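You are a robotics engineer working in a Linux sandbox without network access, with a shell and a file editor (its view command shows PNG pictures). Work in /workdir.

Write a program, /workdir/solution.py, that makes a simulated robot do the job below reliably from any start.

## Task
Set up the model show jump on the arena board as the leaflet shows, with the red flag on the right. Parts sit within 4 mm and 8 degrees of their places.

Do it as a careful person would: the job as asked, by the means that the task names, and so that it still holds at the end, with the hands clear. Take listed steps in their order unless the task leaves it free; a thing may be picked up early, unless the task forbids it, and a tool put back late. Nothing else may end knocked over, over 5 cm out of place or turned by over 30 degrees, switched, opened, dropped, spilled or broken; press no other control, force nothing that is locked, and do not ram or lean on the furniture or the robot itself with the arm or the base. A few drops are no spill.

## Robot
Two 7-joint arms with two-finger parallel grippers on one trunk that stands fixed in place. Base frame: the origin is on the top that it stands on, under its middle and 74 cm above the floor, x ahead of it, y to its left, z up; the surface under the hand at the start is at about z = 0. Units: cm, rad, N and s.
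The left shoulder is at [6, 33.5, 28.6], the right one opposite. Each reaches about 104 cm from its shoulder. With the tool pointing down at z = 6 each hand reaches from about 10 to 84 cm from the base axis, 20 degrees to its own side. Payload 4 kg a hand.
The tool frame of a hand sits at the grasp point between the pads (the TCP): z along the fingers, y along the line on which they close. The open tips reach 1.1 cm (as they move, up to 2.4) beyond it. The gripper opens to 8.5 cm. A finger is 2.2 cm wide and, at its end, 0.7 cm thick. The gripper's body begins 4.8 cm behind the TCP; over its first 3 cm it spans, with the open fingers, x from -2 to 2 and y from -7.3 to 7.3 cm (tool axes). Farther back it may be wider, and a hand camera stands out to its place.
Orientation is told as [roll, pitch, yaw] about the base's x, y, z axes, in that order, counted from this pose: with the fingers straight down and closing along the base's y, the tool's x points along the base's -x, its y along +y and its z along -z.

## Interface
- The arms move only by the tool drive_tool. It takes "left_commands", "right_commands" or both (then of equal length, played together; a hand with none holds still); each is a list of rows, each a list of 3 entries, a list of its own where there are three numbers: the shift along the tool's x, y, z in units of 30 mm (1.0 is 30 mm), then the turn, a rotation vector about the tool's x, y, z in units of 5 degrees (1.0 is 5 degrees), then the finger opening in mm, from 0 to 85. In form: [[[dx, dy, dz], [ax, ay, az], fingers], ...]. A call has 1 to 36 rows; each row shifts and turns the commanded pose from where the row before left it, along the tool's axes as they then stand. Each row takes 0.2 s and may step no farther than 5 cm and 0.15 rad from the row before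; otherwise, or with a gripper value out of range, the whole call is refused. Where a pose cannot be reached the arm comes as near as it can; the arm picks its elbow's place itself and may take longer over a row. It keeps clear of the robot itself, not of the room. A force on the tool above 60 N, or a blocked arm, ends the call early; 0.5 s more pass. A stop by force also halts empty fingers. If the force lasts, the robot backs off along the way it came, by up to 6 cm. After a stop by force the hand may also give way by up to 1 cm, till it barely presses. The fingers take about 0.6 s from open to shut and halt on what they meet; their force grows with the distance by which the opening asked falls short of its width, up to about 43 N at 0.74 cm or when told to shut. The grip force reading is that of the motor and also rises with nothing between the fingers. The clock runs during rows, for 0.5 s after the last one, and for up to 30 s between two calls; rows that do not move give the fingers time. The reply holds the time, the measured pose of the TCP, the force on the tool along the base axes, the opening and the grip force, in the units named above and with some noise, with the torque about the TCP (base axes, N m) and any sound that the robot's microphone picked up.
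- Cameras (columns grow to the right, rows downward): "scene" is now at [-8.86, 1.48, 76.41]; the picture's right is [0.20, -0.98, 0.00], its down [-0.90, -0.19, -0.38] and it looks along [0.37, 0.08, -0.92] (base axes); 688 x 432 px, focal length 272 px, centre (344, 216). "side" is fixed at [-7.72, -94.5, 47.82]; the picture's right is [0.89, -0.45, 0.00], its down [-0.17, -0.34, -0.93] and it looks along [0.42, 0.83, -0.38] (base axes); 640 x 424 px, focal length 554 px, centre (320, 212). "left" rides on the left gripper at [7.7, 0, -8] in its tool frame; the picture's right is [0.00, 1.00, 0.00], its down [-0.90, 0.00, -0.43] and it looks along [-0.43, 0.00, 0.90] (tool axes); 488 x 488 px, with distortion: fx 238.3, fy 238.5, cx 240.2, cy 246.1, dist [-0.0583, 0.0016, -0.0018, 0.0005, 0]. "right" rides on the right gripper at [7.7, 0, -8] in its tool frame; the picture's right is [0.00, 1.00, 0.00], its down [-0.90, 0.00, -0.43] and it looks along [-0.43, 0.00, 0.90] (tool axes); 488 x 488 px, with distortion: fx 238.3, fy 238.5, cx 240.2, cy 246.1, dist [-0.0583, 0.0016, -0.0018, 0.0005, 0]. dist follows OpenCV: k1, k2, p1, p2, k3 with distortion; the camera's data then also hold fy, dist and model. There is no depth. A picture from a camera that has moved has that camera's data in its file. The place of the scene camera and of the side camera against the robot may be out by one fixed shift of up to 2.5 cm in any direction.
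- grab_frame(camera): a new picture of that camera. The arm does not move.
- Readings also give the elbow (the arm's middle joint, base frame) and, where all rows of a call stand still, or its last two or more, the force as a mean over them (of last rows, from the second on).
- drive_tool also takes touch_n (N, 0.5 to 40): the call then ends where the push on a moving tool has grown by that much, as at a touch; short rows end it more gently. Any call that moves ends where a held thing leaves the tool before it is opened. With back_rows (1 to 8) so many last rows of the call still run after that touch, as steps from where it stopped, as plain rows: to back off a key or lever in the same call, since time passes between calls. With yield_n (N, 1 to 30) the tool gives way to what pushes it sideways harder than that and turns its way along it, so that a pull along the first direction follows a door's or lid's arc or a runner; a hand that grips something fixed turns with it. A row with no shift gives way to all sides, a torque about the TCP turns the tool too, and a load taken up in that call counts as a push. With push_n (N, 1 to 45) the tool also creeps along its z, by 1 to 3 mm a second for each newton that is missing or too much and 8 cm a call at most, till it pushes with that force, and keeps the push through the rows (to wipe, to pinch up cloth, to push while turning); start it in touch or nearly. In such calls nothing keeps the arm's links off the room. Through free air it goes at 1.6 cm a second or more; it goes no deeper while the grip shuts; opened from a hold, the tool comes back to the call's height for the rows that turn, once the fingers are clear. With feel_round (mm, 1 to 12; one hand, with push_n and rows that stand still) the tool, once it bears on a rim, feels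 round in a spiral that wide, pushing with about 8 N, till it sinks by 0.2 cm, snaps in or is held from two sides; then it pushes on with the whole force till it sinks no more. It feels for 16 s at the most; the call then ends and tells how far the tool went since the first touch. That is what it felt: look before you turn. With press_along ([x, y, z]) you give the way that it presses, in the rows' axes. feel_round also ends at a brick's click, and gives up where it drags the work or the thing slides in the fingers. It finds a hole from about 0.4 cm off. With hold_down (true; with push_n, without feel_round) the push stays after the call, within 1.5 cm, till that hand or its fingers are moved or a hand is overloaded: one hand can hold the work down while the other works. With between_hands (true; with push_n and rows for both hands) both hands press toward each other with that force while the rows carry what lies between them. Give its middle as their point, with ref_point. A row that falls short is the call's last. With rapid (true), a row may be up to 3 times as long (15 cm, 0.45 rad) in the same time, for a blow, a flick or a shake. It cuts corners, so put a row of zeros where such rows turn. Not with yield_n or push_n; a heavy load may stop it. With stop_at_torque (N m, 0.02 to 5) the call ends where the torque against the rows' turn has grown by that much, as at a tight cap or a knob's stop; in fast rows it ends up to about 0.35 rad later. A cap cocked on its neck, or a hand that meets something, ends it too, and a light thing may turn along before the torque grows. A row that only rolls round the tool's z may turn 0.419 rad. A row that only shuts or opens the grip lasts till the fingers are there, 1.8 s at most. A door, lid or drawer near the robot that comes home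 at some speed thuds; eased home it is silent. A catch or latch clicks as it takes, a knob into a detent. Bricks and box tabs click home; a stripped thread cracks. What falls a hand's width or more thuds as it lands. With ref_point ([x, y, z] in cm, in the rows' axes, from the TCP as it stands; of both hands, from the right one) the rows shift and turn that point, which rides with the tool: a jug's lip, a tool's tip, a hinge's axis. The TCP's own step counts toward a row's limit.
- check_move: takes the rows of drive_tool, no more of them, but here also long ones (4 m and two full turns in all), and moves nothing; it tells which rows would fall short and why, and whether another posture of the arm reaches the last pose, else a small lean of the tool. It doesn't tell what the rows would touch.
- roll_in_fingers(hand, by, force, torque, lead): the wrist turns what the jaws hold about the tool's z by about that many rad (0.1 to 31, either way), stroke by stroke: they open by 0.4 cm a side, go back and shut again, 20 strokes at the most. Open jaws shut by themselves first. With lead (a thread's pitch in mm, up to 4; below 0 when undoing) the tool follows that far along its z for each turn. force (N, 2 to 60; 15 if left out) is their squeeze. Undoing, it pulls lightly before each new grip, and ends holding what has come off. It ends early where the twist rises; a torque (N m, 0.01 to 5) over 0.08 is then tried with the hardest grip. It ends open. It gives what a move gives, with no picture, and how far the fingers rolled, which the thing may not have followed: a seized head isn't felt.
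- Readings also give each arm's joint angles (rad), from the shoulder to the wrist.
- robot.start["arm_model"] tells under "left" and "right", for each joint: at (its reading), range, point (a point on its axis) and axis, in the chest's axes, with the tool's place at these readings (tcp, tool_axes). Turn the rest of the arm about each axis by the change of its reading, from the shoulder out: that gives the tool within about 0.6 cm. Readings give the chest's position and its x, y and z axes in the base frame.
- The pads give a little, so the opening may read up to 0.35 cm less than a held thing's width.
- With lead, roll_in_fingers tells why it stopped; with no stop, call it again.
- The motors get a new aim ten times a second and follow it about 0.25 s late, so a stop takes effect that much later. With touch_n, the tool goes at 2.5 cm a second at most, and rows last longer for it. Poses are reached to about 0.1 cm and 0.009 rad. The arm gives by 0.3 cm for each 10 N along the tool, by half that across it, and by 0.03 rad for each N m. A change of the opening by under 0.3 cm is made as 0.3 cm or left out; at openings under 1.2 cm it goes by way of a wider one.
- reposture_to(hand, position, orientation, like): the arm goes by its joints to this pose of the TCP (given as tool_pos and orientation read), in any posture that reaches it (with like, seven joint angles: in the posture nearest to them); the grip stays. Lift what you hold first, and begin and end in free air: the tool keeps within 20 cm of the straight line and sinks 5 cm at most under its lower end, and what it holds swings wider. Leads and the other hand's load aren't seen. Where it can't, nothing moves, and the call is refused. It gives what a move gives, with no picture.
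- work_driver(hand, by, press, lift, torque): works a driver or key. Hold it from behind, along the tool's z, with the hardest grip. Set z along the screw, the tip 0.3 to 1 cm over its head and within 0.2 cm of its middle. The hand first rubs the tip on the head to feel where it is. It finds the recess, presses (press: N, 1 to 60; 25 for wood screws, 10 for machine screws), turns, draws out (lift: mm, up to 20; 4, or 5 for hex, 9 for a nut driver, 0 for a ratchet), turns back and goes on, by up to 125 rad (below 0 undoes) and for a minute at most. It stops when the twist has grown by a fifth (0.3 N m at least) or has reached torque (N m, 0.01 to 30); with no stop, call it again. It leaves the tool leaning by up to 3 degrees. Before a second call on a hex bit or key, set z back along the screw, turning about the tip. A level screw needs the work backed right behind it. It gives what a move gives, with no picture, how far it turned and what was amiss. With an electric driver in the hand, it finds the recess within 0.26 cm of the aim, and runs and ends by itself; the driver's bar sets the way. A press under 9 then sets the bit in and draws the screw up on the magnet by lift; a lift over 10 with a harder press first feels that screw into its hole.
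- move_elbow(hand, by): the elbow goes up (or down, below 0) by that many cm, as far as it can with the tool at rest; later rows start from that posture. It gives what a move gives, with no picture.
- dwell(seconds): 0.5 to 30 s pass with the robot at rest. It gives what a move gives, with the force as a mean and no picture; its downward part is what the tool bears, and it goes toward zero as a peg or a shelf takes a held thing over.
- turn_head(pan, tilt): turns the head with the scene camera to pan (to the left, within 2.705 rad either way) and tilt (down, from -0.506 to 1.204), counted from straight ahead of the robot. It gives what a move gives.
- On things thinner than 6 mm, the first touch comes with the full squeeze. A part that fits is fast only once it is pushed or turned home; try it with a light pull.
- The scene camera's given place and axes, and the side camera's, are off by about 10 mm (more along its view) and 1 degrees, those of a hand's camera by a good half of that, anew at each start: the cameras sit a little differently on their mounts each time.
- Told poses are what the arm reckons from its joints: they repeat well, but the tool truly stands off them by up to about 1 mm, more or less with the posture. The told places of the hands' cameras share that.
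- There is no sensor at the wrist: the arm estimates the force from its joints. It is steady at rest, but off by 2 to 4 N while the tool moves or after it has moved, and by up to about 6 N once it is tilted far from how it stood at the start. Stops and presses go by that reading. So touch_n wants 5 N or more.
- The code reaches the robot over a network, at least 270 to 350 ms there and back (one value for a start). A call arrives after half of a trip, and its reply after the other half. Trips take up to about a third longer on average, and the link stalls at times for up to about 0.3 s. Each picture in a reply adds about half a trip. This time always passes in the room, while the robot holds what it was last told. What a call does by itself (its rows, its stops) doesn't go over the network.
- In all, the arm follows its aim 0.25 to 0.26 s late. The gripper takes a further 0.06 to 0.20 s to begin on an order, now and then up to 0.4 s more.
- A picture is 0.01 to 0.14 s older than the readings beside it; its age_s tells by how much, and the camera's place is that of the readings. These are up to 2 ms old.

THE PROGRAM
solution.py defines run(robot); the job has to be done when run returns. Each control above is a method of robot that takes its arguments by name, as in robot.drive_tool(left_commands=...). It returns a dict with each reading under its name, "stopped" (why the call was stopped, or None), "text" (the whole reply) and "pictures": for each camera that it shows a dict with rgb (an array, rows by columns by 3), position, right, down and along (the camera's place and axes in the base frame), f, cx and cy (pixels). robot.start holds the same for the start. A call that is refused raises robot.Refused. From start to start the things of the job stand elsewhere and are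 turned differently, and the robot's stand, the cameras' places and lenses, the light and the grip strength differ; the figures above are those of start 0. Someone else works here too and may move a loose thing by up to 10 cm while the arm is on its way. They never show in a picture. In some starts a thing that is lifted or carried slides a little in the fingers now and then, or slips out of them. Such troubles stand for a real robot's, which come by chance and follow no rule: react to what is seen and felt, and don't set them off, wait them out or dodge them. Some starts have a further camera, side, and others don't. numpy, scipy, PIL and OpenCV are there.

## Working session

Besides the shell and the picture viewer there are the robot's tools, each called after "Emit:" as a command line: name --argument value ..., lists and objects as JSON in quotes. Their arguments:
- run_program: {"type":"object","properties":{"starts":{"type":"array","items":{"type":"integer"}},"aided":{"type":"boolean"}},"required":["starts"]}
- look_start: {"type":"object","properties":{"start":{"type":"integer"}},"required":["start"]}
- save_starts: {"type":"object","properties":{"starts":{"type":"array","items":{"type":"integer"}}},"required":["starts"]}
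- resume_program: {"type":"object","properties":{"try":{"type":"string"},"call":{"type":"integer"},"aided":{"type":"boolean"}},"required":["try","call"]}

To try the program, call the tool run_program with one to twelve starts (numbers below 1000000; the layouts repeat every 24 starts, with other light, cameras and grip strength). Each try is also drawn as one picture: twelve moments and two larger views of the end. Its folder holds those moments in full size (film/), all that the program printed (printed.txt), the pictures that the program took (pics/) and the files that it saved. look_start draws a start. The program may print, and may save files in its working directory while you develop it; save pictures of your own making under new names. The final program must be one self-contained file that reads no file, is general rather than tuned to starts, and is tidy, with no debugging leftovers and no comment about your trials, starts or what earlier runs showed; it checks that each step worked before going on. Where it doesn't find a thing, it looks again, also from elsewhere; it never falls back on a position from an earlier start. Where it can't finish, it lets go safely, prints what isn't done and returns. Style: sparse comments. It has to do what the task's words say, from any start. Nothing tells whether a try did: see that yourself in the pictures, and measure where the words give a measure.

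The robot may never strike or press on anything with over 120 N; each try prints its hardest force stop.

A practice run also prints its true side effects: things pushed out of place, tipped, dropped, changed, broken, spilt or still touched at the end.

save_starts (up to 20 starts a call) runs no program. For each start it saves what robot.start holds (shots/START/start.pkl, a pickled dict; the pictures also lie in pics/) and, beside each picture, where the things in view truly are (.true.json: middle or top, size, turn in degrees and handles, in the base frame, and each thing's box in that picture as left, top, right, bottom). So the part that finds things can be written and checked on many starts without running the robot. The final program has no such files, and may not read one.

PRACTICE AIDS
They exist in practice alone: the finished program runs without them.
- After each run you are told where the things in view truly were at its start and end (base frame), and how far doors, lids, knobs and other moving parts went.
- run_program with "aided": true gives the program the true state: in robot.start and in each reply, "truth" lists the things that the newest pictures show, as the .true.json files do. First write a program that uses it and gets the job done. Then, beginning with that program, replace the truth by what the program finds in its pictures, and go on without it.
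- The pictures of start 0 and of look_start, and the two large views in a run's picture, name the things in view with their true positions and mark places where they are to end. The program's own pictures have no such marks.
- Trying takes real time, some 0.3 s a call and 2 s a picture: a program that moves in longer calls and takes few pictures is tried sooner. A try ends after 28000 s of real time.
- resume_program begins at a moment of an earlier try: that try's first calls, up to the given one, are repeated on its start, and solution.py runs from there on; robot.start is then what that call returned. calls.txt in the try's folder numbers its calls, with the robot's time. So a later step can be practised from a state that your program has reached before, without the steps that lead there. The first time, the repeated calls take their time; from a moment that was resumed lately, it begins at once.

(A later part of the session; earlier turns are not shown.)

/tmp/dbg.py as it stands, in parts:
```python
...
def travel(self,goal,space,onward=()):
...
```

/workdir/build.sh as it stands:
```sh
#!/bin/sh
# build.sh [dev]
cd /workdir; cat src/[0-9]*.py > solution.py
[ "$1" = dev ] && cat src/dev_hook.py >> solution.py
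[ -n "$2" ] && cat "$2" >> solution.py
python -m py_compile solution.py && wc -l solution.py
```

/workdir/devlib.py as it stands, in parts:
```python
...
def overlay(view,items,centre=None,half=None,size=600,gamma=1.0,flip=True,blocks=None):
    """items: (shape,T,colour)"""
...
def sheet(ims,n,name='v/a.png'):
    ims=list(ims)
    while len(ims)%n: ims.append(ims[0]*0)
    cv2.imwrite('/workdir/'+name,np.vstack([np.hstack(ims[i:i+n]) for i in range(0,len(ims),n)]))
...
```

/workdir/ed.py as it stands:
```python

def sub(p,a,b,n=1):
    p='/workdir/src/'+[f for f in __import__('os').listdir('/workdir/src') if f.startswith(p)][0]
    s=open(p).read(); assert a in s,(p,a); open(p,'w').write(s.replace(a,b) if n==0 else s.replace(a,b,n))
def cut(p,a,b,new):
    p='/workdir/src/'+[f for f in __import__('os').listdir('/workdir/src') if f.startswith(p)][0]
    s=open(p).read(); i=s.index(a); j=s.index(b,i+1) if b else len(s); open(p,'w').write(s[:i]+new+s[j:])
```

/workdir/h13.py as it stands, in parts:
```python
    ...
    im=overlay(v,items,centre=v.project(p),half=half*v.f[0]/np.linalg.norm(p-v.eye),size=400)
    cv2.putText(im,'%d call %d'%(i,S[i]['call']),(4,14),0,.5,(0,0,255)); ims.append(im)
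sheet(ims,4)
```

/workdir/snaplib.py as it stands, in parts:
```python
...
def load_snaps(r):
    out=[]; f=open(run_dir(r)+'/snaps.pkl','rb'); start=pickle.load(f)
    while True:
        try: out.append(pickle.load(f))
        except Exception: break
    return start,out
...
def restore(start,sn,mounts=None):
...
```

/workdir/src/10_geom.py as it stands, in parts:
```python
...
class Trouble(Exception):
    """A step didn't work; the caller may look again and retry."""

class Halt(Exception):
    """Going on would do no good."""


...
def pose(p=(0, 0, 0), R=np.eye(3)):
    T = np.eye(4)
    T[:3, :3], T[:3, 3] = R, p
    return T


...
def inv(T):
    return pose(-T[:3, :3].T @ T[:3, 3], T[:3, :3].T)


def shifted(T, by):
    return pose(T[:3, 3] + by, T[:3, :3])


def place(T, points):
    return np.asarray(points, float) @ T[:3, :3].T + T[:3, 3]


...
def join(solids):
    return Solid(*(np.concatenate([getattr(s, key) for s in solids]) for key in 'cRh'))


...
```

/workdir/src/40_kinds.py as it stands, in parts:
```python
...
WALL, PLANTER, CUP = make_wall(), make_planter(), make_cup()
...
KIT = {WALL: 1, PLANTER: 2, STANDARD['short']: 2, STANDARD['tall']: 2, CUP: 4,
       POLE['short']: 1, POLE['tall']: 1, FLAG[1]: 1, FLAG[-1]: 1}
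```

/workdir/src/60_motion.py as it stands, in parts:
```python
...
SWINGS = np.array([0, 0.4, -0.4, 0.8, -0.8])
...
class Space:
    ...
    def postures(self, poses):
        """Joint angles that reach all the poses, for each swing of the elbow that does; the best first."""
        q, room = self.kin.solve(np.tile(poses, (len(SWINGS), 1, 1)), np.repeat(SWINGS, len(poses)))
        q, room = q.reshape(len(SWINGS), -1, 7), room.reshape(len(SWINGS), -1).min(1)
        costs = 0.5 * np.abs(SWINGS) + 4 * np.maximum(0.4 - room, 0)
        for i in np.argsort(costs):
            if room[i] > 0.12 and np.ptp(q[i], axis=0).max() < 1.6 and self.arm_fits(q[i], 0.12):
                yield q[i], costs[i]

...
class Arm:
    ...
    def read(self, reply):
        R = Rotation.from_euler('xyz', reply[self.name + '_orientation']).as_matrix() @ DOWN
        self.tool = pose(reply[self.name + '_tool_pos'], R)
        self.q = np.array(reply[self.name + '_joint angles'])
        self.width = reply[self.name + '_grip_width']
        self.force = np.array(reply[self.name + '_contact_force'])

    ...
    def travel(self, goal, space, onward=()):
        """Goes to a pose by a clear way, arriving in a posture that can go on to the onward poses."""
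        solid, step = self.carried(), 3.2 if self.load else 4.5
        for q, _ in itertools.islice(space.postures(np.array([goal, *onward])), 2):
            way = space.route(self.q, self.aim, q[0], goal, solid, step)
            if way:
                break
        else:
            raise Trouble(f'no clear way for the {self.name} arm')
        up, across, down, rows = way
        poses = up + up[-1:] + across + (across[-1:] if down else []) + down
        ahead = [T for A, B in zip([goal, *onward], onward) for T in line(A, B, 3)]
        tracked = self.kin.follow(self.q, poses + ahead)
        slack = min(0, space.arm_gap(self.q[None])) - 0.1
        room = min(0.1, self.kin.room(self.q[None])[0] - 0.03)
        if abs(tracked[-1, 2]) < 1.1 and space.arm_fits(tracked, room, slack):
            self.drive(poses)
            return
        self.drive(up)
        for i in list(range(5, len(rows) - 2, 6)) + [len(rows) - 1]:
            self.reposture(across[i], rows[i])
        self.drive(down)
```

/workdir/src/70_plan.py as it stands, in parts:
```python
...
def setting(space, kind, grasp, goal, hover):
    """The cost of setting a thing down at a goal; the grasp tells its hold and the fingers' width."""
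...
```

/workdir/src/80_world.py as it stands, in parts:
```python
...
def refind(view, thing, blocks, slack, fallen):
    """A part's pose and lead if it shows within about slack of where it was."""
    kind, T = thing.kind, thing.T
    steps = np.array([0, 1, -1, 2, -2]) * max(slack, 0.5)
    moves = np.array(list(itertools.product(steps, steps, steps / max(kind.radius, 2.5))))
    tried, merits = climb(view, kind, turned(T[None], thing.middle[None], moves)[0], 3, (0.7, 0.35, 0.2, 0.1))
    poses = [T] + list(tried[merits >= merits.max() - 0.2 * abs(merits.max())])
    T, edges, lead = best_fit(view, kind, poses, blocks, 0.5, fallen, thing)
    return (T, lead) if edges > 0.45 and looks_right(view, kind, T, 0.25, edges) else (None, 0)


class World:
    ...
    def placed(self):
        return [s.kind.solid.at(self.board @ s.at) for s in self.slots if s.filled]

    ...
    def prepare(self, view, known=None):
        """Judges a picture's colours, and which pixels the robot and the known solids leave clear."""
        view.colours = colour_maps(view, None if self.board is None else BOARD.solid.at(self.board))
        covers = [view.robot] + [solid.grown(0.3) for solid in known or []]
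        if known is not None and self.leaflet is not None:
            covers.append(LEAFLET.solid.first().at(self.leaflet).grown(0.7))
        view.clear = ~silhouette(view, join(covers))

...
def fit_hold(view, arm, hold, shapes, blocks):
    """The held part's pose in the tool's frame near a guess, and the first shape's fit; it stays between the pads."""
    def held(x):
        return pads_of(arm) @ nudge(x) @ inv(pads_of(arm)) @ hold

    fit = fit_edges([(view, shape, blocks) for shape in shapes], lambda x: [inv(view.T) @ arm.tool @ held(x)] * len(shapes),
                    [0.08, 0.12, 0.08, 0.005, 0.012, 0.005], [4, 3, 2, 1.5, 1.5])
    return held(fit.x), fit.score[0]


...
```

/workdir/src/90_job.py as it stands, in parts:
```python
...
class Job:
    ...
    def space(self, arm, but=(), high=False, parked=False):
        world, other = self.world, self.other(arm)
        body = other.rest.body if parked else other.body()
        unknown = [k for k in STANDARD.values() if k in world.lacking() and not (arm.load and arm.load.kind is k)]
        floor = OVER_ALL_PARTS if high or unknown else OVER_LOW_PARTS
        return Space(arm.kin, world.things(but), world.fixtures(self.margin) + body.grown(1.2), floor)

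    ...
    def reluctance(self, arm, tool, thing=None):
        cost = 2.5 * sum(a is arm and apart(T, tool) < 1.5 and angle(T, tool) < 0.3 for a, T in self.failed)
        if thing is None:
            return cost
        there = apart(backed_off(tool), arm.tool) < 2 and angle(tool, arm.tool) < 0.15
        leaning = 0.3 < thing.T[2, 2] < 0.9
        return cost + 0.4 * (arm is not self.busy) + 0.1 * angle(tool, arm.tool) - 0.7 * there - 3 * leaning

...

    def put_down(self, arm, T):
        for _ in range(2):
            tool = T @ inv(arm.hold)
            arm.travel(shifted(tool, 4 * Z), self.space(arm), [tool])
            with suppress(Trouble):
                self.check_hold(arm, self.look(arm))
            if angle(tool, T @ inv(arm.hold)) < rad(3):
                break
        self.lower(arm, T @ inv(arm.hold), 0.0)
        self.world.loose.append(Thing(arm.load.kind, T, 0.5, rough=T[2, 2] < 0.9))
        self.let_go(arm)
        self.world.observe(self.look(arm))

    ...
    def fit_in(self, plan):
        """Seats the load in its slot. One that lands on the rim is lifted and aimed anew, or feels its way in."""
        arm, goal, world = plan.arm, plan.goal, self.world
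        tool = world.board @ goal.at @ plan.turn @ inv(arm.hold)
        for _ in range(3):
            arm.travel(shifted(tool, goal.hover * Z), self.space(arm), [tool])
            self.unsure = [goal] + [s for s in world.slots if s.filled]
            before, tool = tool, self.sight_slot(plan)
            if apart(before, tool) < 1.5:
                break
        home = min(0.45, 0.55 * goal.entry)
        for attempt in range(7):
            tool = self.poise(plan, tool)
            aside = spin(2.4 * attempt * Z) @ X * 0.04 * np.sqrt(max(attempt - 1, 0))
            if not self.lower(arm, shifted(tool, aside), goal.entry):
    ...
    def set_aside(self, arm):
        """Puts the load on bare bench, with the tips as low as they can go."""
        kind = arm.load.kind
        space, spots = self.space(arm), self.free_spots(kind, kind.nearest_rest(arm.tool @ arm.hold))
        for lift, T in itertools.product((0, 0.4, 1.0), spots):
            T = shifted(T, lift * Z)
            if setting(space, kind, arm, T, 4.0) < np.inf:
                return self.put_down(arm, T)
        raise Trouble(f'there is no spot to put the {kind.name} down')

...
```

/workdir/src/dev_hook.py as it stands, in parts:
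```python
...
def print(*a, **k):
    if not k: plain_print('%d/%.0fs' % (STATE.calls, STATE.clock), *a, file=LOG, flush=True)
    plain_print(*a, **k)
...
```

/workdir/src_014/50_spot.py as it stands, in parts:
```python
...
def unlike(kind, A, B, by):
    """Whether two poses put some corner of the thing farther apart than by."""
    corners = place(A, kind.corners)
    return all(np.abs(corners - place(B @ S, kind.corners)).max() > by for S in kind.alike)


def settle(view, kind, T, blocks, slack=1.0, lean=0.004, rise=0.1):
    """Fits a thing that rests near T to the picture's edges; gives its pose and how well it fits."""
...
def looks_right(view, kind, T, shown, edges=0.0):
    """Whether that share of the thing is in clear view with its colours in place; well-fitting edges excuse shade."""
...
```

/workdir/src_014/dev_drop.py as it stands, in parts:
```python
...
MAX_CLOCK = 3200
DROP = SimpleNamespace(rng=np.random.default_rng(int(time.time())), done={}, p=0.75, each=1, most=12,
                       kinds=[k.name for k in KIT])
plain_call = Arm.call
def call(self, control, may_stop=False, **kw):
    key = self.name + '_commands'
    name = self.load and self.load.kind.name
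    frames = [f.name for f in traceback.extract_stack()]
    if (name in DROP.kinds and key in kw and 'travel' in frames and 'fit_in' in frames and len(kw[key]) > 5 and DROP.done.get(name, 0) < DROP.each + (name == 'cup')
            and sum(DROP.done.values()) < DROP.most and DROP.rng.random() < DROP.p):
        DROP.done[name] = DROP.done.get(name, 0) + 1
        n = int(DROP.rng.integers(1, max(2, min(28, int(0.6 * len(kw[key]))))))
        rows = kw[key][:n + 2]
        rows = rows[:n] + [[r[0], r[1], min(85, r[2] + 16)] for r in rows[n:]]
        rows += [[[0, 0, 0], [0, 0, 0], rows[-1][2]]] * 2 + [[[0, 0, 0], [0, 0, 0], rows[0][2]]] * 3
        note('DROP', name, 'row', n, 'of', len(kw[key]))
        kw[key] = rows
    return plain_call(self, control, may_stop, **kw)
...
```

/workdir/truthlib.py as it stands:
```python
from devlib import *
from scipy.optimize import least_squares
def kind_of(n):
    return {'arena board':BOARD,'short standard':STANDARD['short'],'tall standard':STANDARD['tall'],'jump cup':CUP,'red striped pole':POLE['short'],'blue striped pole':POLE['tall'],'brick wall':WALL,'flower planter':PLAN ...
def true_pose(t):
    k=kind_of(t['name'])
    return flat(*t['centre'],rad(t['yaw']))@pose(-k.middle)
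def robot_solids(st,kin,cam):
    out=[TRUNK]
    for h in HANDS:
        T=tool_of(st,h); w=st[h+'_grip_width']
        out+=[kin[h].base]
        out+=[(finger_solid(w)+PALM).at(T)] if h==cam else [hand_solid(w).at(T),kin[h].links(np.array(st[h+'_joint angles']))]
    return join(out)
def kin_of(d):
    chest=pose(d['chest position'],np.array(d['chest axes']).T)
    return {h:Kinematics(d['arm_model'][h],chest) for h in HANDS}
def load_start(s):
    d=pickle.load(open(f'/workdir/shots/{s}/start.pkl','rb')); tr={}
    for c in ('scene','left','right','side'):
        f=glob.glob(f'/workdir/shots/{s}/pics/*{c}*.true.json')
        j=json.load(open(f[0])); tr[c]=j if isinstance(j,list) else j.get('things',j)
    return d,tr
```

```bash
cd /workdir && export OMP_NUM_THREADS=1 && python - <<'E'
from ed import *
sub('10',"class Halt(",'''class Blocked(Trouble):
    """An arm has no clear way to a pose."""


class Halt(''')
sub('60',"raise Trouble(f'no clear way","raise Blocked(f'no clear way")
sub('60',"costs = 0.5 * np.abs(SWINGS) + 4 * np.maximum(0.4 - room, 0)","costs = 0.5 * np.abs(SWINGS) + 4 * np.maximum(0.4 - room, 0) + 5 * np.maximum(np.abs(q[:, 0, 0]) - 2.1, 0)")
sub('90',"""    def put_down(self, arm, T):""","""    def bring(self, arm, tool, hover):
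        try:
            arm.travel(shifted(tool, hover * Z), self.space(arm), [tool])
        except Blocked:
            self.failed.append((arm, tool))
            raise

    def put_down(self, arm, T):""")
sub('90',"            arm.travel(shifted(tool, 4 * Z), self.space(arm), [tool])\n","            self.bring(arm, tool, 4.0)\n")
sub('90',"            arm.travel(shifted(tool, goal.hover * Z), self.space(arm), [tool])\n","            self.bring(arm, tool, goal.hover)\n")
sub('90',"            if setting(space, kind, arm, T, 4.0) < np.inf:","            if not self.reluctance(arm, T @ inv(arm.hold)) and setting(space, kind, arm, T, 4.0) < np.inf:")
E
sed -n '/    def __init__(self, model, chest)/,/def bones/p' src/20_arm.py; ./build.sh dev; sh fk.sh | cut -c1-330
```

```text
    def __init__(self, model, chest):
        self.at, self.range = np.array(model['at']), np.array(model['range'])
        self.points = place(chest, model['point'])
        self.axes = unit(np.array(model['axis']) @ chest[:3, :3].T)
        axes = Rotation.from_matrix(np.array(model['tool_axes']).T).as_matrix()
        self.tool = chest @ pose(model['tcp'], axes)
        tool, points, axes = (a[0] for a in self.chain(np.zeros((1, 7))))
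        self.signs = np.sign(axes[np.arange(7), [2, 1, 2, 1, 2, 1, 2]])
        self.shoulder = np.append(points[0, :2], points[1, 2])
        self.lengths = np.diff(np.append(points[[1, 3, 5], 2], tool[2, 3]))
        self.upright = tool[:3, :3]
        self.base = drum(4.9, (0, 34.0), *self.shoulder[:2])

    def chain(self, q):
        """Tool poses, joint points and joint axes for rows of joint angles."""
        R, p = np.tile(np.eye(3), (len(q), 1, 1)), np.zeros((len(q), 3))
        points, axes = [], []
        for i in range(7):
            points.append(R @ self.points[i] + p)
            axes.append(R @ self.axes[i])
            R = R @ turns(self.axes[i], q[:, i] - self.at[i])
            p = points[i] - R @ self.points[i]
        T = np.tile(np.eye(4), (len(q), 1, 1))
        T[:, :3, :3], T[:, :3, 3] = R @ self.tool[:3, :3], R @ self.tool[:3, 3] + p
        return T, np.stack(points, 1), np.stack(axes, 1)

    def solve(self, T, swing):
        """Elbow-up joint angles for tool poses, the third joint at swing; and the room to the limits."""
        T = np.reshape(T, (-1, 4, 4))
        swing = np.broadcast_to(swing, len(T)) * self.signs[2]
        upper, fore, hand = self.lengths
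        w = T[:, :3, 3] - hand * T[:, :3, 2] - self.shoulder
        bend = np.arccos(np.clip(((w * w).sum(1) - upper ** 2 - fore ** 2) / (2 * upper * fore), -0.95, 0.999))
        vx, vy = fore * np.sin(bend) * np.cos(swing), fore * np.sin(bend) * np.sin(swing)
        out = np.sqrt(np.maximum(w[:, 0] ** 2 + w[:, 1] ** 2 - vy ** 2, 1.0))
        pitch = np.arctan2(out, w[:, 2]) - np.arctan2(vx, upper + fore * np.cos(bend))
        yaw = np.arctan2(w[:, 1], w[:, 0]) - np.arctan2(vy, out)
        R = turns(Z, yaw) @ turns(Y, pitch) @ turns(Z, swing) @ turns(Y, bend)
        W = R.transpose(0, 2, 1) @ T[:, :3, :3] @ self.upright.T
        q = self.signs * np.column_stack([yaw, pitch, swing, bend, np.arctan2(W[:, 1, 2], W[:, 0, 2]),
                                          np.arccos(np.clip(W[:, 2, 2], -1, 1)),
                                          np.arctan2(W[:, 2, 1], -W[:, 2, 0])])
        for _ in range(6):
            q, miss = self.approach(q, T, [0, 1, 3, 4, 5, 6])
        q = (q + np.pi) % (2 * np.pi) - np.pi
        return q, np.where(miss < 0.1, self.room(q), -1.0)

    def approach(self, q, T, free):
        """One step of the free joints toward the poses, by the least motion; and the miss before it."""
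        now, points, axes = self.chain(q)
        miss = np.hstack([T[:, :3, 3] - now[:, :3, 3], 30 * rotvec(T[:, :3, :3] @ now[:, :3, :3].transpose(0, 2, 1))])
        J = np.concatenate([np.cross(axes, now[:, None, :3, 3] - points), 30 * axes], 2)[:, free]
        step = np.zeros_like(q)
        step[:, free] = np.linalg.solve(J @ J.transpose(0, 2, 1) + 0.1 * np.eye(len(free)), J @ miss[..., None])[..., 0]
        return q + np.clip(step, -0.3, 0.3), np.linalg.norm(miss, axis=1)

    def follow(self, q, poses):
        """The joint angles with which the arm tracks a row of poses."""
        rows = [q[None]]
        for T in poses:
            q = rows[-1]
            for _ in range(3):
                q, _ = self.approach(q, T[None], list(range(7)))
            rows.append(q)
        return np.vstack(rows)[1:]

    def room(self, q):
        room = np.minimum(q - self.range[:, 0], self.range[:, 1] - q)
        room[:, 3] = np.minimum(2.5 * (self.range[3, 1] - q[:, 3]), q[:, 3] - 0.25)
        return room.min(1)

    def bones(self, q):
2424 solution.py
0 done sim 511 cpu 7 room 0.13 rest [  1. -59.] wall:l0 plan:r0* plan:r0* stan:l0* stan:l0 stan:l0 stan:l0 cup:l0 cup:r0* cup:r0 cup:r12 pole:r0 pole:r0 flag:r0 flag:r0
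1 done sim 434 cpu 8 room 0.12 rest [  1. -59.] wall:r0 plan:r0 plan:r0 stan:l0 stan:l0 stan:l0 stan:l0 cup:l0 cup:l0* cup:l0 cup:l12 pole:l0 pole:l0 flag:l0 flag:l0
2 done sim 504 cpu 19 room 0.11 rest [ 30. -24.] wall:l0 plan:r0 plan:r12 stan:l0 stan:l45(c3.3) stan:l0 stan:l12 cup:l0* cup:l0 cup:l12* cup>STAGE:l24(c6.3)[8s] cup:l37 pole:l0 pole:l0 flag:l0 flag:l12
3 done sim 461 cpu 9 room 0.12 rest [  1. -59.] wall:l0 plan:l0 plan:r0 stan:l0* stan:l12 stan:l0 stan:l24 cup:l0 cup:l0 cup:r0 cup:r37 pole:l12 pole:l0 flag:l0 flag:l12*
4 done sim 460 cpu 8 room 0.10 rest [  1. -59.] wall:l12 plan:r0 plan:r0 stan:l0 stan:l0 stan:l0 stan:l0 cup:l0* cup:l0 cup:l0 cup:l24(c3.7)* pole:l0 pole:l0* flag:l0 flag:l0
5 done sim 471 cpu 13 room 0.12 rest [  1. -59.] wall:l0 plan:l0 plan:l12 stan:l0 stan:l0 stan:l0 stan:l0 cup:l0 cup:l0 cup:l12 cup:l0 pole:l24 pole:l12 flag:r0* flag>STAGE:r37(c5.1) flag:l0
6 done sim 498 cpu 10 room 0.10 rest [  1. -59.] wall:l0 plan:l0 plan:r24* stan:l0 stan:l0 stan:l0 stan:l0 cup:l0 cup:l0* cup:r0 cup:r12 pole:l12 pole:l12 flag:r0* flag:r12
7 done sim 483 cpu 11 room 0.11 rest [  1. -59.] wall:l0 plan:r0 plan:r24 stan:l0 stan:l0 stan:l0 stan:l0 cup:l0 cup:r0 cup:r0 cup:r12 pole:l24(c3.1) pole:l12 flag:l0 flag:l0
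8 done sim 465 cpu 9 room 0.10 rest [  1. -59.] wall:r0 plan:r0 plan:r0 stan:l0* stan:l0 stan:l0 stan:l0 cup:l0 cup:r0 cup:r0 cup:r0 pole:l12 pole:l12 flag:r0* flag:l0*
9 done sim 449 cpu 11 room 0.10 rest [  1. -59.] wall:r0 plan:r0 plan:l0 stan:l0 stan:l0 stan:l0 stan:l0 cup:r0 cup:r0 cup:l12 cup:r37(c3.1) pole:r0 pole:r0 flag:r12 flag:r0
10 done sim 451 cpu 9 room 0.10 rest [  1. -59.] wall:l0 plan:r0* plan:r0 stan:l0 stan:l0 stan:l0 stan:l0 cup:l0* cup:l0 cup:l0 cup:l12 pole:l0 pole:l0 flag:l0 flag:l0*
11 done sim 469 cpu 9 room 0.11 rest [  1. -59.] wall:l0 plan:l0 plan:l0 stan:l0 stan:l0 stan:l0 stan:l0* cup:l0 cup:l0 cup:l0 cup:r0* pole:r24(c3.1) pole:l12* flag:l0 flag:r0
12 done sim 483 cpu 15 room 0.13 rest [  1. -59.] wall:l24 plan:l0* plan:l24 stan:l0* stan:l0 stan:l0 stan:l0 cup:l0* cup:r0* cup:r0 cup:r0 pole:l12 pole:l0 flag:r0 flag:r0
13 done sim 441 cpu 12 room 0.11 rest [  1. -59.] wall:r24 plan:r12 plan:r12 stan:r0 stan:r0 stan:r0 stan:r0 cup:r0 cup:r0 cup:r24 cup:r37(c3.7)* pole:r0 pole:r0 flag:r0 flag:r0
14 done sim 494 cpu 17 room 0.10 rest [  1. -59.] wall:l12 plan:l0 plan>STAGE:r24(c4.3) plan:l0 stan:l0 stan:l0 stan:l0 stan:l12 cup:l0* cup:l0 cup:l12 cup:l12(c4.0)* pole:l12 pole:l12 flag:l0* flag:l0
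15 done sim 467 cpu 18 room 0.11 rest [ 30. -24.] flag>STAGE:r37(c3.3) wall:l0 plan:l12 plan:r0* stan:l0 stan:l0 stan:l0 stan:l0 cup:l0 cup:l0 cup:r0* cup:r12 pole:l0 pole:l0 flag:l0 flag:l37(c4.1)
16 done sim 508 cpu 21 room 0.11 rest [  1. -59.] wall:r12 plan:r0 plan:l0 stan:l0 stan:l0 stan:l0 stan:l0 cup:l0 cup:l0 cup:r0 cup:r0 pole:r12 pole:l12 flag:r0* flag>STAGE:r45(c6.8) flag:l0*
17 done sim 416 cpu 10 room 0.11 rest [  1. -59.] wall:l0 plan:l0 plan:l12(c3.0) stan:l0 stan:l0 stan:l0 stan:l0 cup:l0* cup:l0 cup:l0 cup:l0 pole:l12 pole:l0* flag:l0 flag:l0
18 done sim 511 cpu 27 room 0.09 rest [  1. -59.] wall:l0 plan:r0 plan:r0 stan:l0 stan:l37(c4.9)* stan:l0 stan:l24 cup:l0 cup:l0 cup:r0* cup>STAGE:r12(c4.7)[17s] cup:r24 pole:l12* pole:l0 flag:l0 flag:l24*
19 done sim 479 cpu 8 room 0.10 rest [  1. -59.] wall:r0 plan:r0 plan:r12 stan:l0 stan:l12 stan:l0* stan:l24* cup:l0* cup:l0 cup:l12 cup:l37 pole:l0* pole:l0* flag:r12* flag:r0
20 done sim 458 cpu 19 room 0.10 rest [  1. -59.] wall:r0 plan:r0 plan:r0 stan:l0 stan:l12 stan:l0 stan:l12 cup:l0 cup:l0 cup:l12 cup>STAGE:l0(c4.1)[10s] cup:l24 pole:l0 pole:l12 flag:l12 flag:l0
21 done sim 536 cpu 9 room 0.11 rest [  1. -59.] wall:l0 plan:l0 plan:r0 stan:l0 stan:l0* stan:l0* stan:l0 cup:l0* cup:r0* cup:r0 cup:l12 pole:r12 pole:r12 flag:r0 flag:r0
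22 done sim 470 cpu 12 room 0.11 rest [  1. -59.] wall:l12 plan:r0 plan:r0 stan:l0 stan:l12 stan:l0 stan:l0 cup:l0 cup:l0 cup:l12 cup:r0 pole:l12 pole:l12 flag:r0 flag:l12
23 done sim 456 cpu 11 room 0.13 rest [ 30. -24.] wall:l0* plan:l0 plan:r24(c3.2)* stan:l0 stan:l0 stan:l0 stan:l12* cup:l0 cup:l0 cup:l0 cup:l24 pole:l0 pole:l0 flag:l0 flag:l12*
```

```bash
cd /workdir && export OMP_NUM_THREADS=1 && grep -v "drive\|repos" runs/020_start3/log.txt | awk -F/ '$1>=825 && $1<=940' | sed -E "s/\('(cup|planter|red flag|white flag|short standard|tall standard|red pole|blue pole)', '[^']*', [0-9.]*, [^)]*\),? ?//g" | cut -c1-190 | head -70
```

```text
825/2634s PIC 284 right search>look_at>look_from
825/2634s observe ('lack', [], [('wall', '[ 35.71 -13.81   8.88] y30.3 t89.1', 0.16, 0.19)]) (2.6s)
827/2638s PIC 285 right find>examine>look_from
829/2643s PIC 286 right find>examine>look_from
831/2647s PIC 287 right find>examine>look_from
831/2647s triangulate ('wall', '[ 35.24 -14.09   9.12] y-176.5 t88.4', 'up -0.03', [0.46000000834465027, 0.6399999856948853, 0.4000000059604645], 'lead 0.45') (1.8s)
833/2652s PIC 288 right find>examine>look_from
833/2652s triangulate ('wall', '[ 35.5  -14.02   8.97] y6.6 t88.5', 'up 0.03', [0.550000011920929, 0.6200000047683716, 0.4699999988079071, 0.6399999856948853], 'lead 0.17') (2.4s)
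835/2662s PIC 289 right find>examine>look_from
835/2662s triangulate ('wall', '[ 35.5  -14.02   8.95] y-0.7 t88.4', 'up 0.03', [0.550000011920929, 0.6000000238418579, 0.49000000953674316, 0.6299999952316284, 0.5400000214576721], 'lead 0.
835/2662s choose ('wall', '[ 35.5  -14.02   8.95] y-0.7 t88.4', 'right', 'w', 2.2, '[ 39.79 -14.15  10.24] y-1.7 t37.0', 'the wall', 'cost 3.5') (0.3s)
837/2669s PIC 290 right _run_code><module>>approach
837/2669s observe ('lack', ['wall'], []) (1.4s)
839/2675s PIC 291 right search>look_at>look_from
839/2675s observe ('lack', ['planter'], [('wall', '[ 35.42 -13.12   8.8 ] y109.5 t89.3', 0.18, 0.04)]) (2.4s)
841/2679s PIC 292 right find>examine>look_from
843/2683s PIC 293 right find>examine>look_from
845/2687s PIC 294 right find>examine>look_from
845/2687s triangulate ('wall', '[ 35.28 -14.14   9.09] y-176.1 t88.4', 'up -0.03', [0.36000001430511475, 0.75, 0.3499999940395355], 'lead 0.55') (1.8s)
847/2693s PIC 295 right find>examine>look_from
847/2693s triangulate ('wall', '[ 35.58 -14.07   9.03] y66.8 t89.9', 'up 0.00', [0.6499999761581421, 0.7699999809265137, 0.7699999809265137, 0.9200000166893005], 'lead 0.77') (2.4s)
847/2693s choose ('wall', '[ 35.58 -14.07   9.03] y66.8 t89.9', 'right', 'w', 2.2, '[ 40.09 -14.06  10.51] y0.3 t37.0', 'the wall', 'cost 4.7') (0.4s)
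849/2703s PIC 296 right _run_code><module>>approach
849/2703s observe ('lack', ['wall'], []) (1.1s)
849/2703s Trying again: the wall wasn't seen well enough to take.
851/2710s PIC 297 right search>look_at>look_from
851/2710s observe ('lack', ['planter'], [('wall', '[ 35.63 -15.41   8.89] y156.1 t89.7', 0.16, 0.05)]) (2.3s)
853/2715s PIC 298 right find>examine>look_from
855/2720s PIC 299 right find>examine>look_from
857/2725s PIC 300 right find>examine>look_from
857/2725s triangulate ('wall', '[ 35.54 -13.52   8.89] y94.9 t89.8', 'up 0.00', [0.6600000262260437, 0.3799999952316284, 0.5099999904632568], 'lead 0.37') (1.7s)
860/2737s PIC 301 right find>examine>look_from
860/2737s triangulate ('wall', '[ 35.56 -14.12   9.02] y-7.9 t89.5', 'up 0.01', [0.6100000143051147, 0.6200000047683716, 0.6600000262260437, 0.6100000143051147], 'lead 0.59') (2.3s)
860/2737s choose ('wall', '[ 35.56 -14.12   9.02] y-7.9 t89.5', 'right', 'w', 2.2, '[ 40.07 -14.12  10.52] y0.0 t37.0', 'the wall', 'cost 4.7') (0.4s)
862/2747s PIC 302 right _run_code><module>>approach
862/2747s observe ('lack', ['wall'], []) (1.2s)
865/2754s PIC 303 right search>look_at>look_from
865/2754s observe ('lack', ['wall'], []) (2.3s)
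867/2760s PIC 304 right search>look_at>look_from
867/2760s observe ('lack', [], [('wall', '[ 35.47 -13.42   8.94] y46.6 t89.9', 0.18, 0.04)]) (2.8s)
869/2765s PIC 305 right find>examine>look_from
871/2769s PIC 306 right find>examine>look_from
873/2773s PIC 307 right find>examine>look_from
873/2773s triangulate ('wall', '[ 35.62 -14.     9.05] y103.0 t89.9', 'up -0.00', [0.5600000023841858, 0.49000000953674316, 0.6499999761581421], 'lead 0.66') (1.4s)
873/2773s choose ('wall', '[ 35.62 -14.     9.05] y103.0 t89.9', 'right', 'w', 2.2, '[ 40.12 -14.09  10.51] y-0.6 t37.0', 'the wall', 'cost 4.5') (0.4s)
875/2780s PIC 308 right _run_code><module>>approach
875/2780s observe ('lack', ['wall'], []) (1.5s)
877/2785s PIC 309 right search>look_at>look_from
877/2785s observe ('lack', [], [('wall', '[ 26.32 -19.01   1.11] y32.9 t89.9', 0.29, 0.01)]) (1.7s)
879/2789s PIC 310 right find>examine>look_from
881/2793s PIC 311 right find>examine>look_from
883/2801s PIC 312 right find>examine>look_from
883/2801s triangulate ('wall', '[ 39.16 -13.31   9.11] y-153.3 t83.1', 'up 0.12', [0.18000000715255737, 0.23000000417232513, 0.4699999988079071], 'lead 0.01') (1.5s)
885/2806s PIC 313 right find>examine>look_from
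885/2806s triangulate ('wall', '[ 38.46 -18.65   9.31] y-113.5 t76.9', 'up -0.23', [0.17000000178813934, 0.019999999552965164, 0.27000001072883606, 0.20999999344348907], 'lead 0.19') (1.5s)
887/2813s PIC 314 right find>examine>look_from
887/2813s triangulate ('wall', '[ 34.33 -17.97  10.52] y67.7 t73.8', 'up -0.28', [0.2199999988079071, 0.0, 0.3400000035762787, 0.3100000023841858, 0.33000001311302185], 'lead 0.07') (2.0s)
889/2821s PIC 315 right search>look_at>look_from
889/2821s observe ('lack', [], [('wall', '[ 39.23 -15.36   8.71] y122.3 t89.2', 0.16, 0.1)]) (2.8s)
891/2826s PIC 316 right find>examine>look_from
893/2830s PIC 317 right find>examine>look_from
895/2834s PIC 318 right find>examine>look_from
895/2834s triangulate ('wall', '[ 35.62 -14.09   9.12] y-53.2 t89.8', 'up -0.00', [0.5799999833106995, 0.7400000095367432, 0.5799999833106995], 'lead 0.54') (1.8s)
895/2834s choose ('wall', '[ 35.62 -14.09   9.12] y-53.2 t89.8', 'right', 'w', 2.2, '[ 39.04 -14.03  16.6 ] y-178.5 t0.2', 'STAGE', 'cost 1.0') (8.2s)
898/2852s PIC 319 right _run_code><module>>approach
898/2852s observe ('lack', [], [('wall', '[ 35.54 -14.23   9.1 ] y-51.1 t89.8', 0.13, 0.79)]) (1.3s)
898/2852s choose ('wall', '[ 35.54 -14.23   9.1 ] y-51.1 t89.8', 'right', 'w', 2.2, '[ 38.95 -14.09  16.59] y-177.2 t0.2', 'STAGE', 'cost 0.2') (7.9s)
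902/2869s PIC 320 right <module>>take>study
902/2869s grip fit 0.72 moved [-0.06 -0.03 -0.01] [ 0.2  0.3 -0. ]
902/2869s likeness 184 (0.0s)
```

```bash
cd /workdir && export OMP_NUM_THREADS=1 && cat > h15.py <<'E'
from snaplib import *
# usage: h15.py run idx... -> whole pictures with the things believed before the picture
d=sys.argv[1]; d=int(d) if d.isdigit() else d; start,S=load_snaps(d); ims=[]
for i in map(int,sys.argv[2:]):
    job,arm,v=restore(start,S[i]); w=job.world
    items=[(t.kind.shape,t.T,(0,0,255) if t.doubt else (0,255,255)) for t in w.loose]
    if arm and arm.load: items.append((arm.load.kind.shape,arm.tool@arm.hold,(255,255,0)))
    im=overlay(v,items,centre=v.size/2,half=v.size[0]/2,size=488)
    cv2.putText(im,'%d call %d'%(i,S[i]['call']),(4,14),0,.5,(0,0,255)); ims.append(im)
sheet(ims,4)
E
python h15.py runs/020_start3 290 295 296 302 308 319 327 328; grep -v "drive\|repos" runs/020_start3/log.txt | awk -F/ '$1>=903 && $1<=945' | sed -E "s/\('(cup|planter|red flag|white flag|short standard|tall standard|red pole|blue pole)', '[^']*', [0-9.]*, [^)]*\),? ?//g" | cut -c1-170
```

```text
906/2882s PIC 321 right _run_code><module>>put_down
906/2882s see_load ('score 0.73', 'moved', [0.03, 0.02, -0.06], [0.2, -0.1, -0.0]) (0.6s)
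911/2892s PIC 322 right _run_code><module>>put_down
911/2892s observe ('lack', [], [('wall', '[ 51.85 -23.76   9.  ] y-128.1 t89.9', 0.13, 1.0)]) (1.4s)
913/2896s PIC 323 right find>examine>look_from
915/2900s PIC 324 right find>examine>look_from
917/2904s PIC 325 right find>examine>look_from
917/2904s triangulate ('wall', '[ 51.73 -23.9    9.02] y-38.8 t89.8', 'up 0.00', [0.800000011920929, 0.6600000262260437, 0.8700000047683716], 'lead 0.51') (1.7s)
917/2904s choose ('wall', '[ 51.73 -23.9    9.02] y-38.8 t89.8', 'right', 'w', 2.2, '[ 48.65 -20.67  10.09] y133.7 t45.0', 'the wall', 'cost 2.9') (0.2s)
919/2910s PIC 326 right _run_code><module>>approach
919/2910s observe ('lack', [], [('wall', '[ 51.84 -23.87   9.06] y-47.6 t89.8', 0.25, 0.52)]) (1.1s)
919/2910s choose ('wall', '[ 51.84 -23.87   9.06] y-47.6 t89.8', 'right', 'w', 2.2, '[ 48.7  -20.7   10.13] y134.8 t45.0', 'the wall', 'cost 2.1') (0.2s)
923/2920s PIC 327 right <module>>take>study
923/2920s grip fit 0.73 moved [0.02 0.06 0.01] [ 0.1  0.1 -0.1]
923/2920s likeness 219 (0.0s)
931/2939s PIC 328 right <module>>fit_in>sight_slot
931/2939s see_load ('score 0.29', 'moved', [0.07, 0.02, 0.02], [-0.1, 0.2, 0.1]) (0.4s)
931/2939s Trying again: the wall wasn't made out in the fingers.
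934/2953s PIC 329 right recover>set_aside>put_down
934/2953s see_load ('score 0.31', 'moved', [-0.0, -0.09, 0.02], [-0.0, 0.1, 0.0]) (0.4s)
939/2963s PIC 330 right recover>set_aside>put_down
939/2963s observe ('lack', [], [('wall', '[ 30.01 -14.17  -0.04] y-0.3 t0.0', 0.11, 1.0)]) (1.2s)
```

View /workdir/v/a.png

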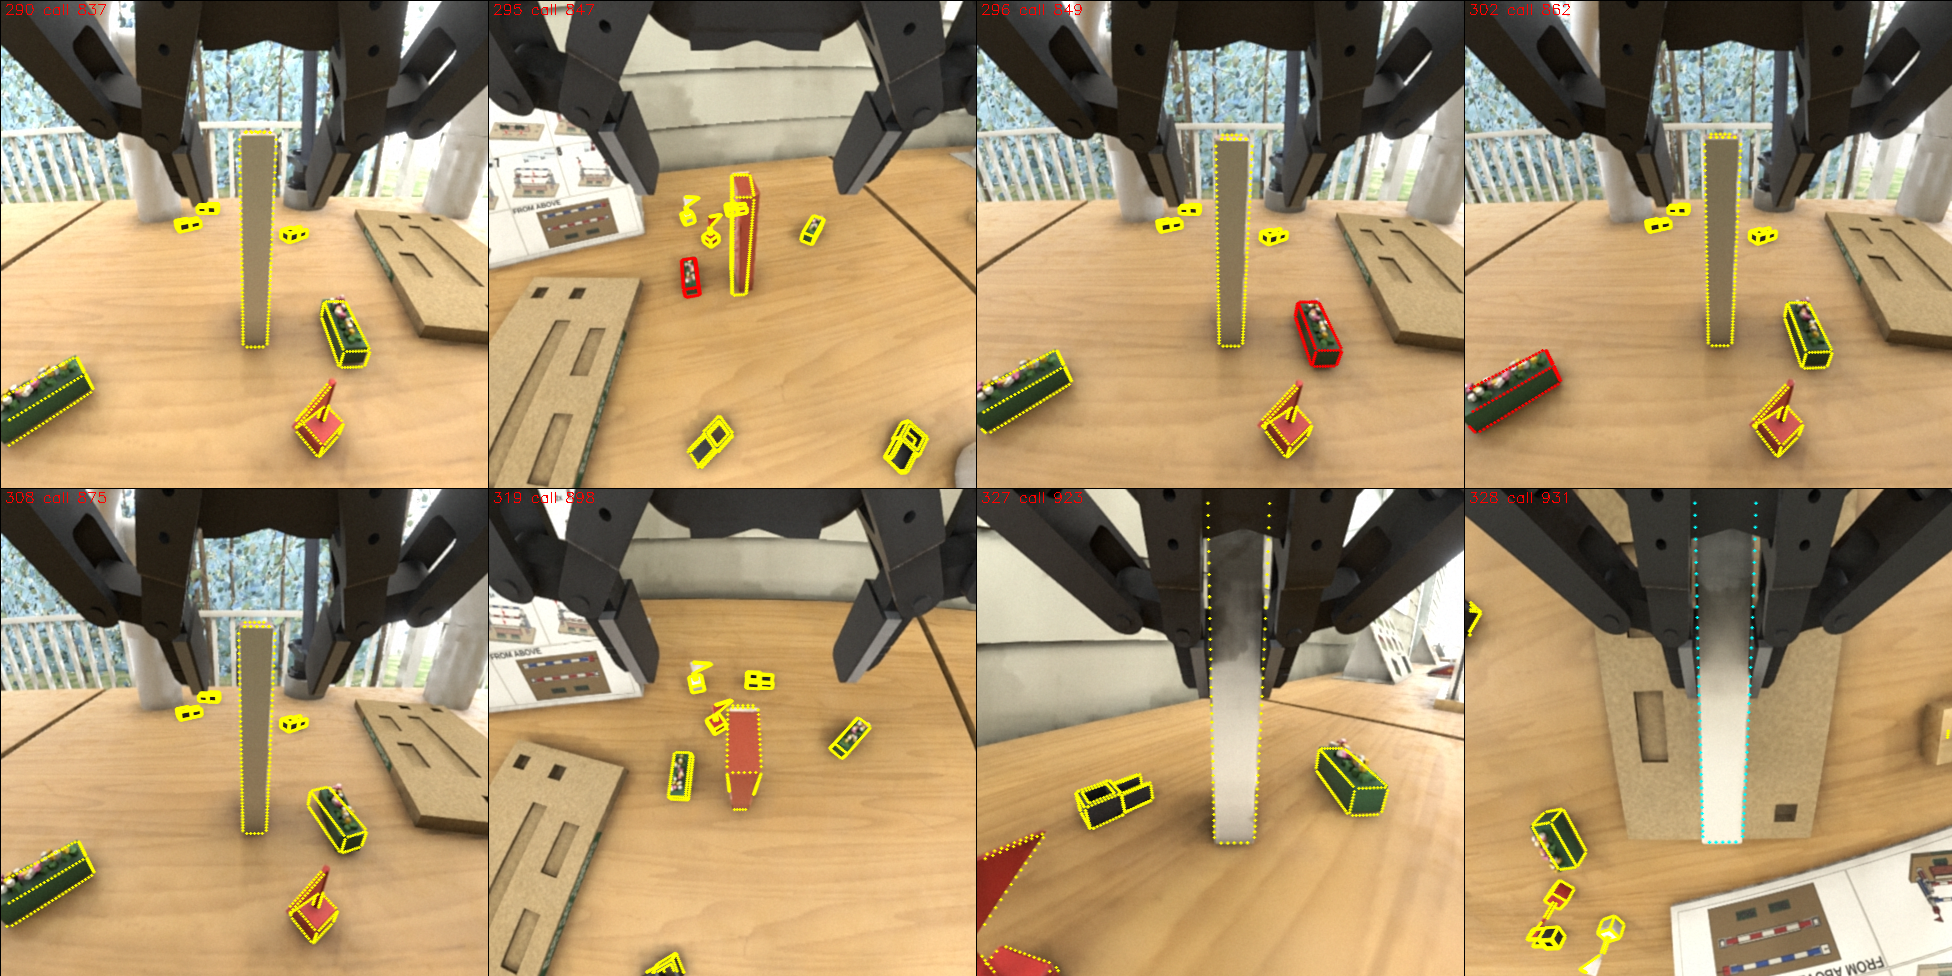

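```bash
cd /workdir && export OMP_NUM_THREADS=1 && python - <<'E'
from ed import *
sub('80',"""    return (T, lead) if edges > 0.45 and looks_right(view, kind, T, 0.25, edges) else (None, 0)
""","""    if edges > 0.45 and looks_right(view, kind, T, 0.25, edges):
        return T, lead
    T, edges = settle(view, kind, thing.T, blocks, 0.3)
    return (T, thing.lead) if edges > 0.7 and not (thing.doubt or unlike(kind, T, thing.T, 0.6)) else (None, 0)
""")
sub('80',"    return held(fit.x), fit.score[0]","    return held(fit.x), 0.75 * fit.score[0] + 0.25 * fit.score[-1]")
sub('80',"and the first shape's fit; it stays","and how well the shapes fit; it stays")
E
./build.sh dev; cat > /tmp/t.py <<'E'
import sys; sys.path.insert(0,'/workdir')
from snaplib import *
start,S=load_snaps('runs/020_start3')
for i in (290,295,296,302,308,319):
    job,arm,v=restore(start,S[i]); w=job.world; w.prepare(v,w.placed())
    for t in w.loose:
        if t.kind in (WALL,PLANTER):
            blocks=join([v.robot]+[o.solid for o in w.loose if o is not t and not o.doubt])
            T,e=settle(v,t.kind,t.T,blocks,0.3); r=refind(v,t,blocks,0.5,t.kind in w.fallen)
            print(i,t.kind.name,t.doubt,'edges %.2f'%e,np.abs(place(T,t.kind.corners)-place(t.T,t.kind.corners)).max().round(2),r[0] is not None,round(r[1],2))
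E
python /tmp/t.py
```

```text
2427 solution.py
290 planter False edges 0.67 0.09 True 1.0
290 planter False edges 0.53 0.22 True 1.0
290 wall False edges 0.61 0.08 False 0
295 planter True edges 0.96 0.26 True 1.0
295 planter False edges 0.75 0.16 True 1.0
295 wall False edges 0.44 0.18 True 1.0
296 planter True edges 0.93 0.05 True 1.0
296 planter False edges 0.90 0.19 True 1.0
296 wall False edges 0.60 0.08 False 0
302 planter False edges 0.89 0.23 True 1.0
302 planter True edges 0.89 0.03 True 1.0
302 wall False edges 0.56 0.03 False 0
308 planter False edges 0.40 0.18 True 1.0
308 planter False edges 0.89 0.16 True 1.0
308 wall False edges 0.62 0.16 False 0
319 planter False edges 0.78 0.15 True 1.0
319 planter False edges 0.91 0.1 True 1.0
319 wall False edges 0.85 0.11 True 1.0
```

```bash
cd /workdir && export OMP_NUM_THREADS=1 && python - <<'E'
from ed import *
sub('80',"if edges > 0.7 and not (thing.doubt or unlike(kind, T, thing.T, 0.6))","if edges > 0.52 and not (thing.doubt or unlike(kind, T, thing.T, 0.4))")
s=open('src/dev_drop.py').read()
s=s.replace("p=0.75, each=1, most=12,\n                       kinds=[k.name for k in KIT])","p=1.0, each=1, most=12,\n                       kinds=['wall', 'red pole', 'blue pole', 'red flag', 'white flag'])").replace("int(0.6 * len(kw[key]))","int(0.8 * len(kw[key]))").replace("len(kw[key]) > 5","len(kw[key]) > 3")
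open('src/dev_drop.py','w').write(s)
E
./build.sh dev; cp -r src src_015
```

```text
2427 solution.py
```

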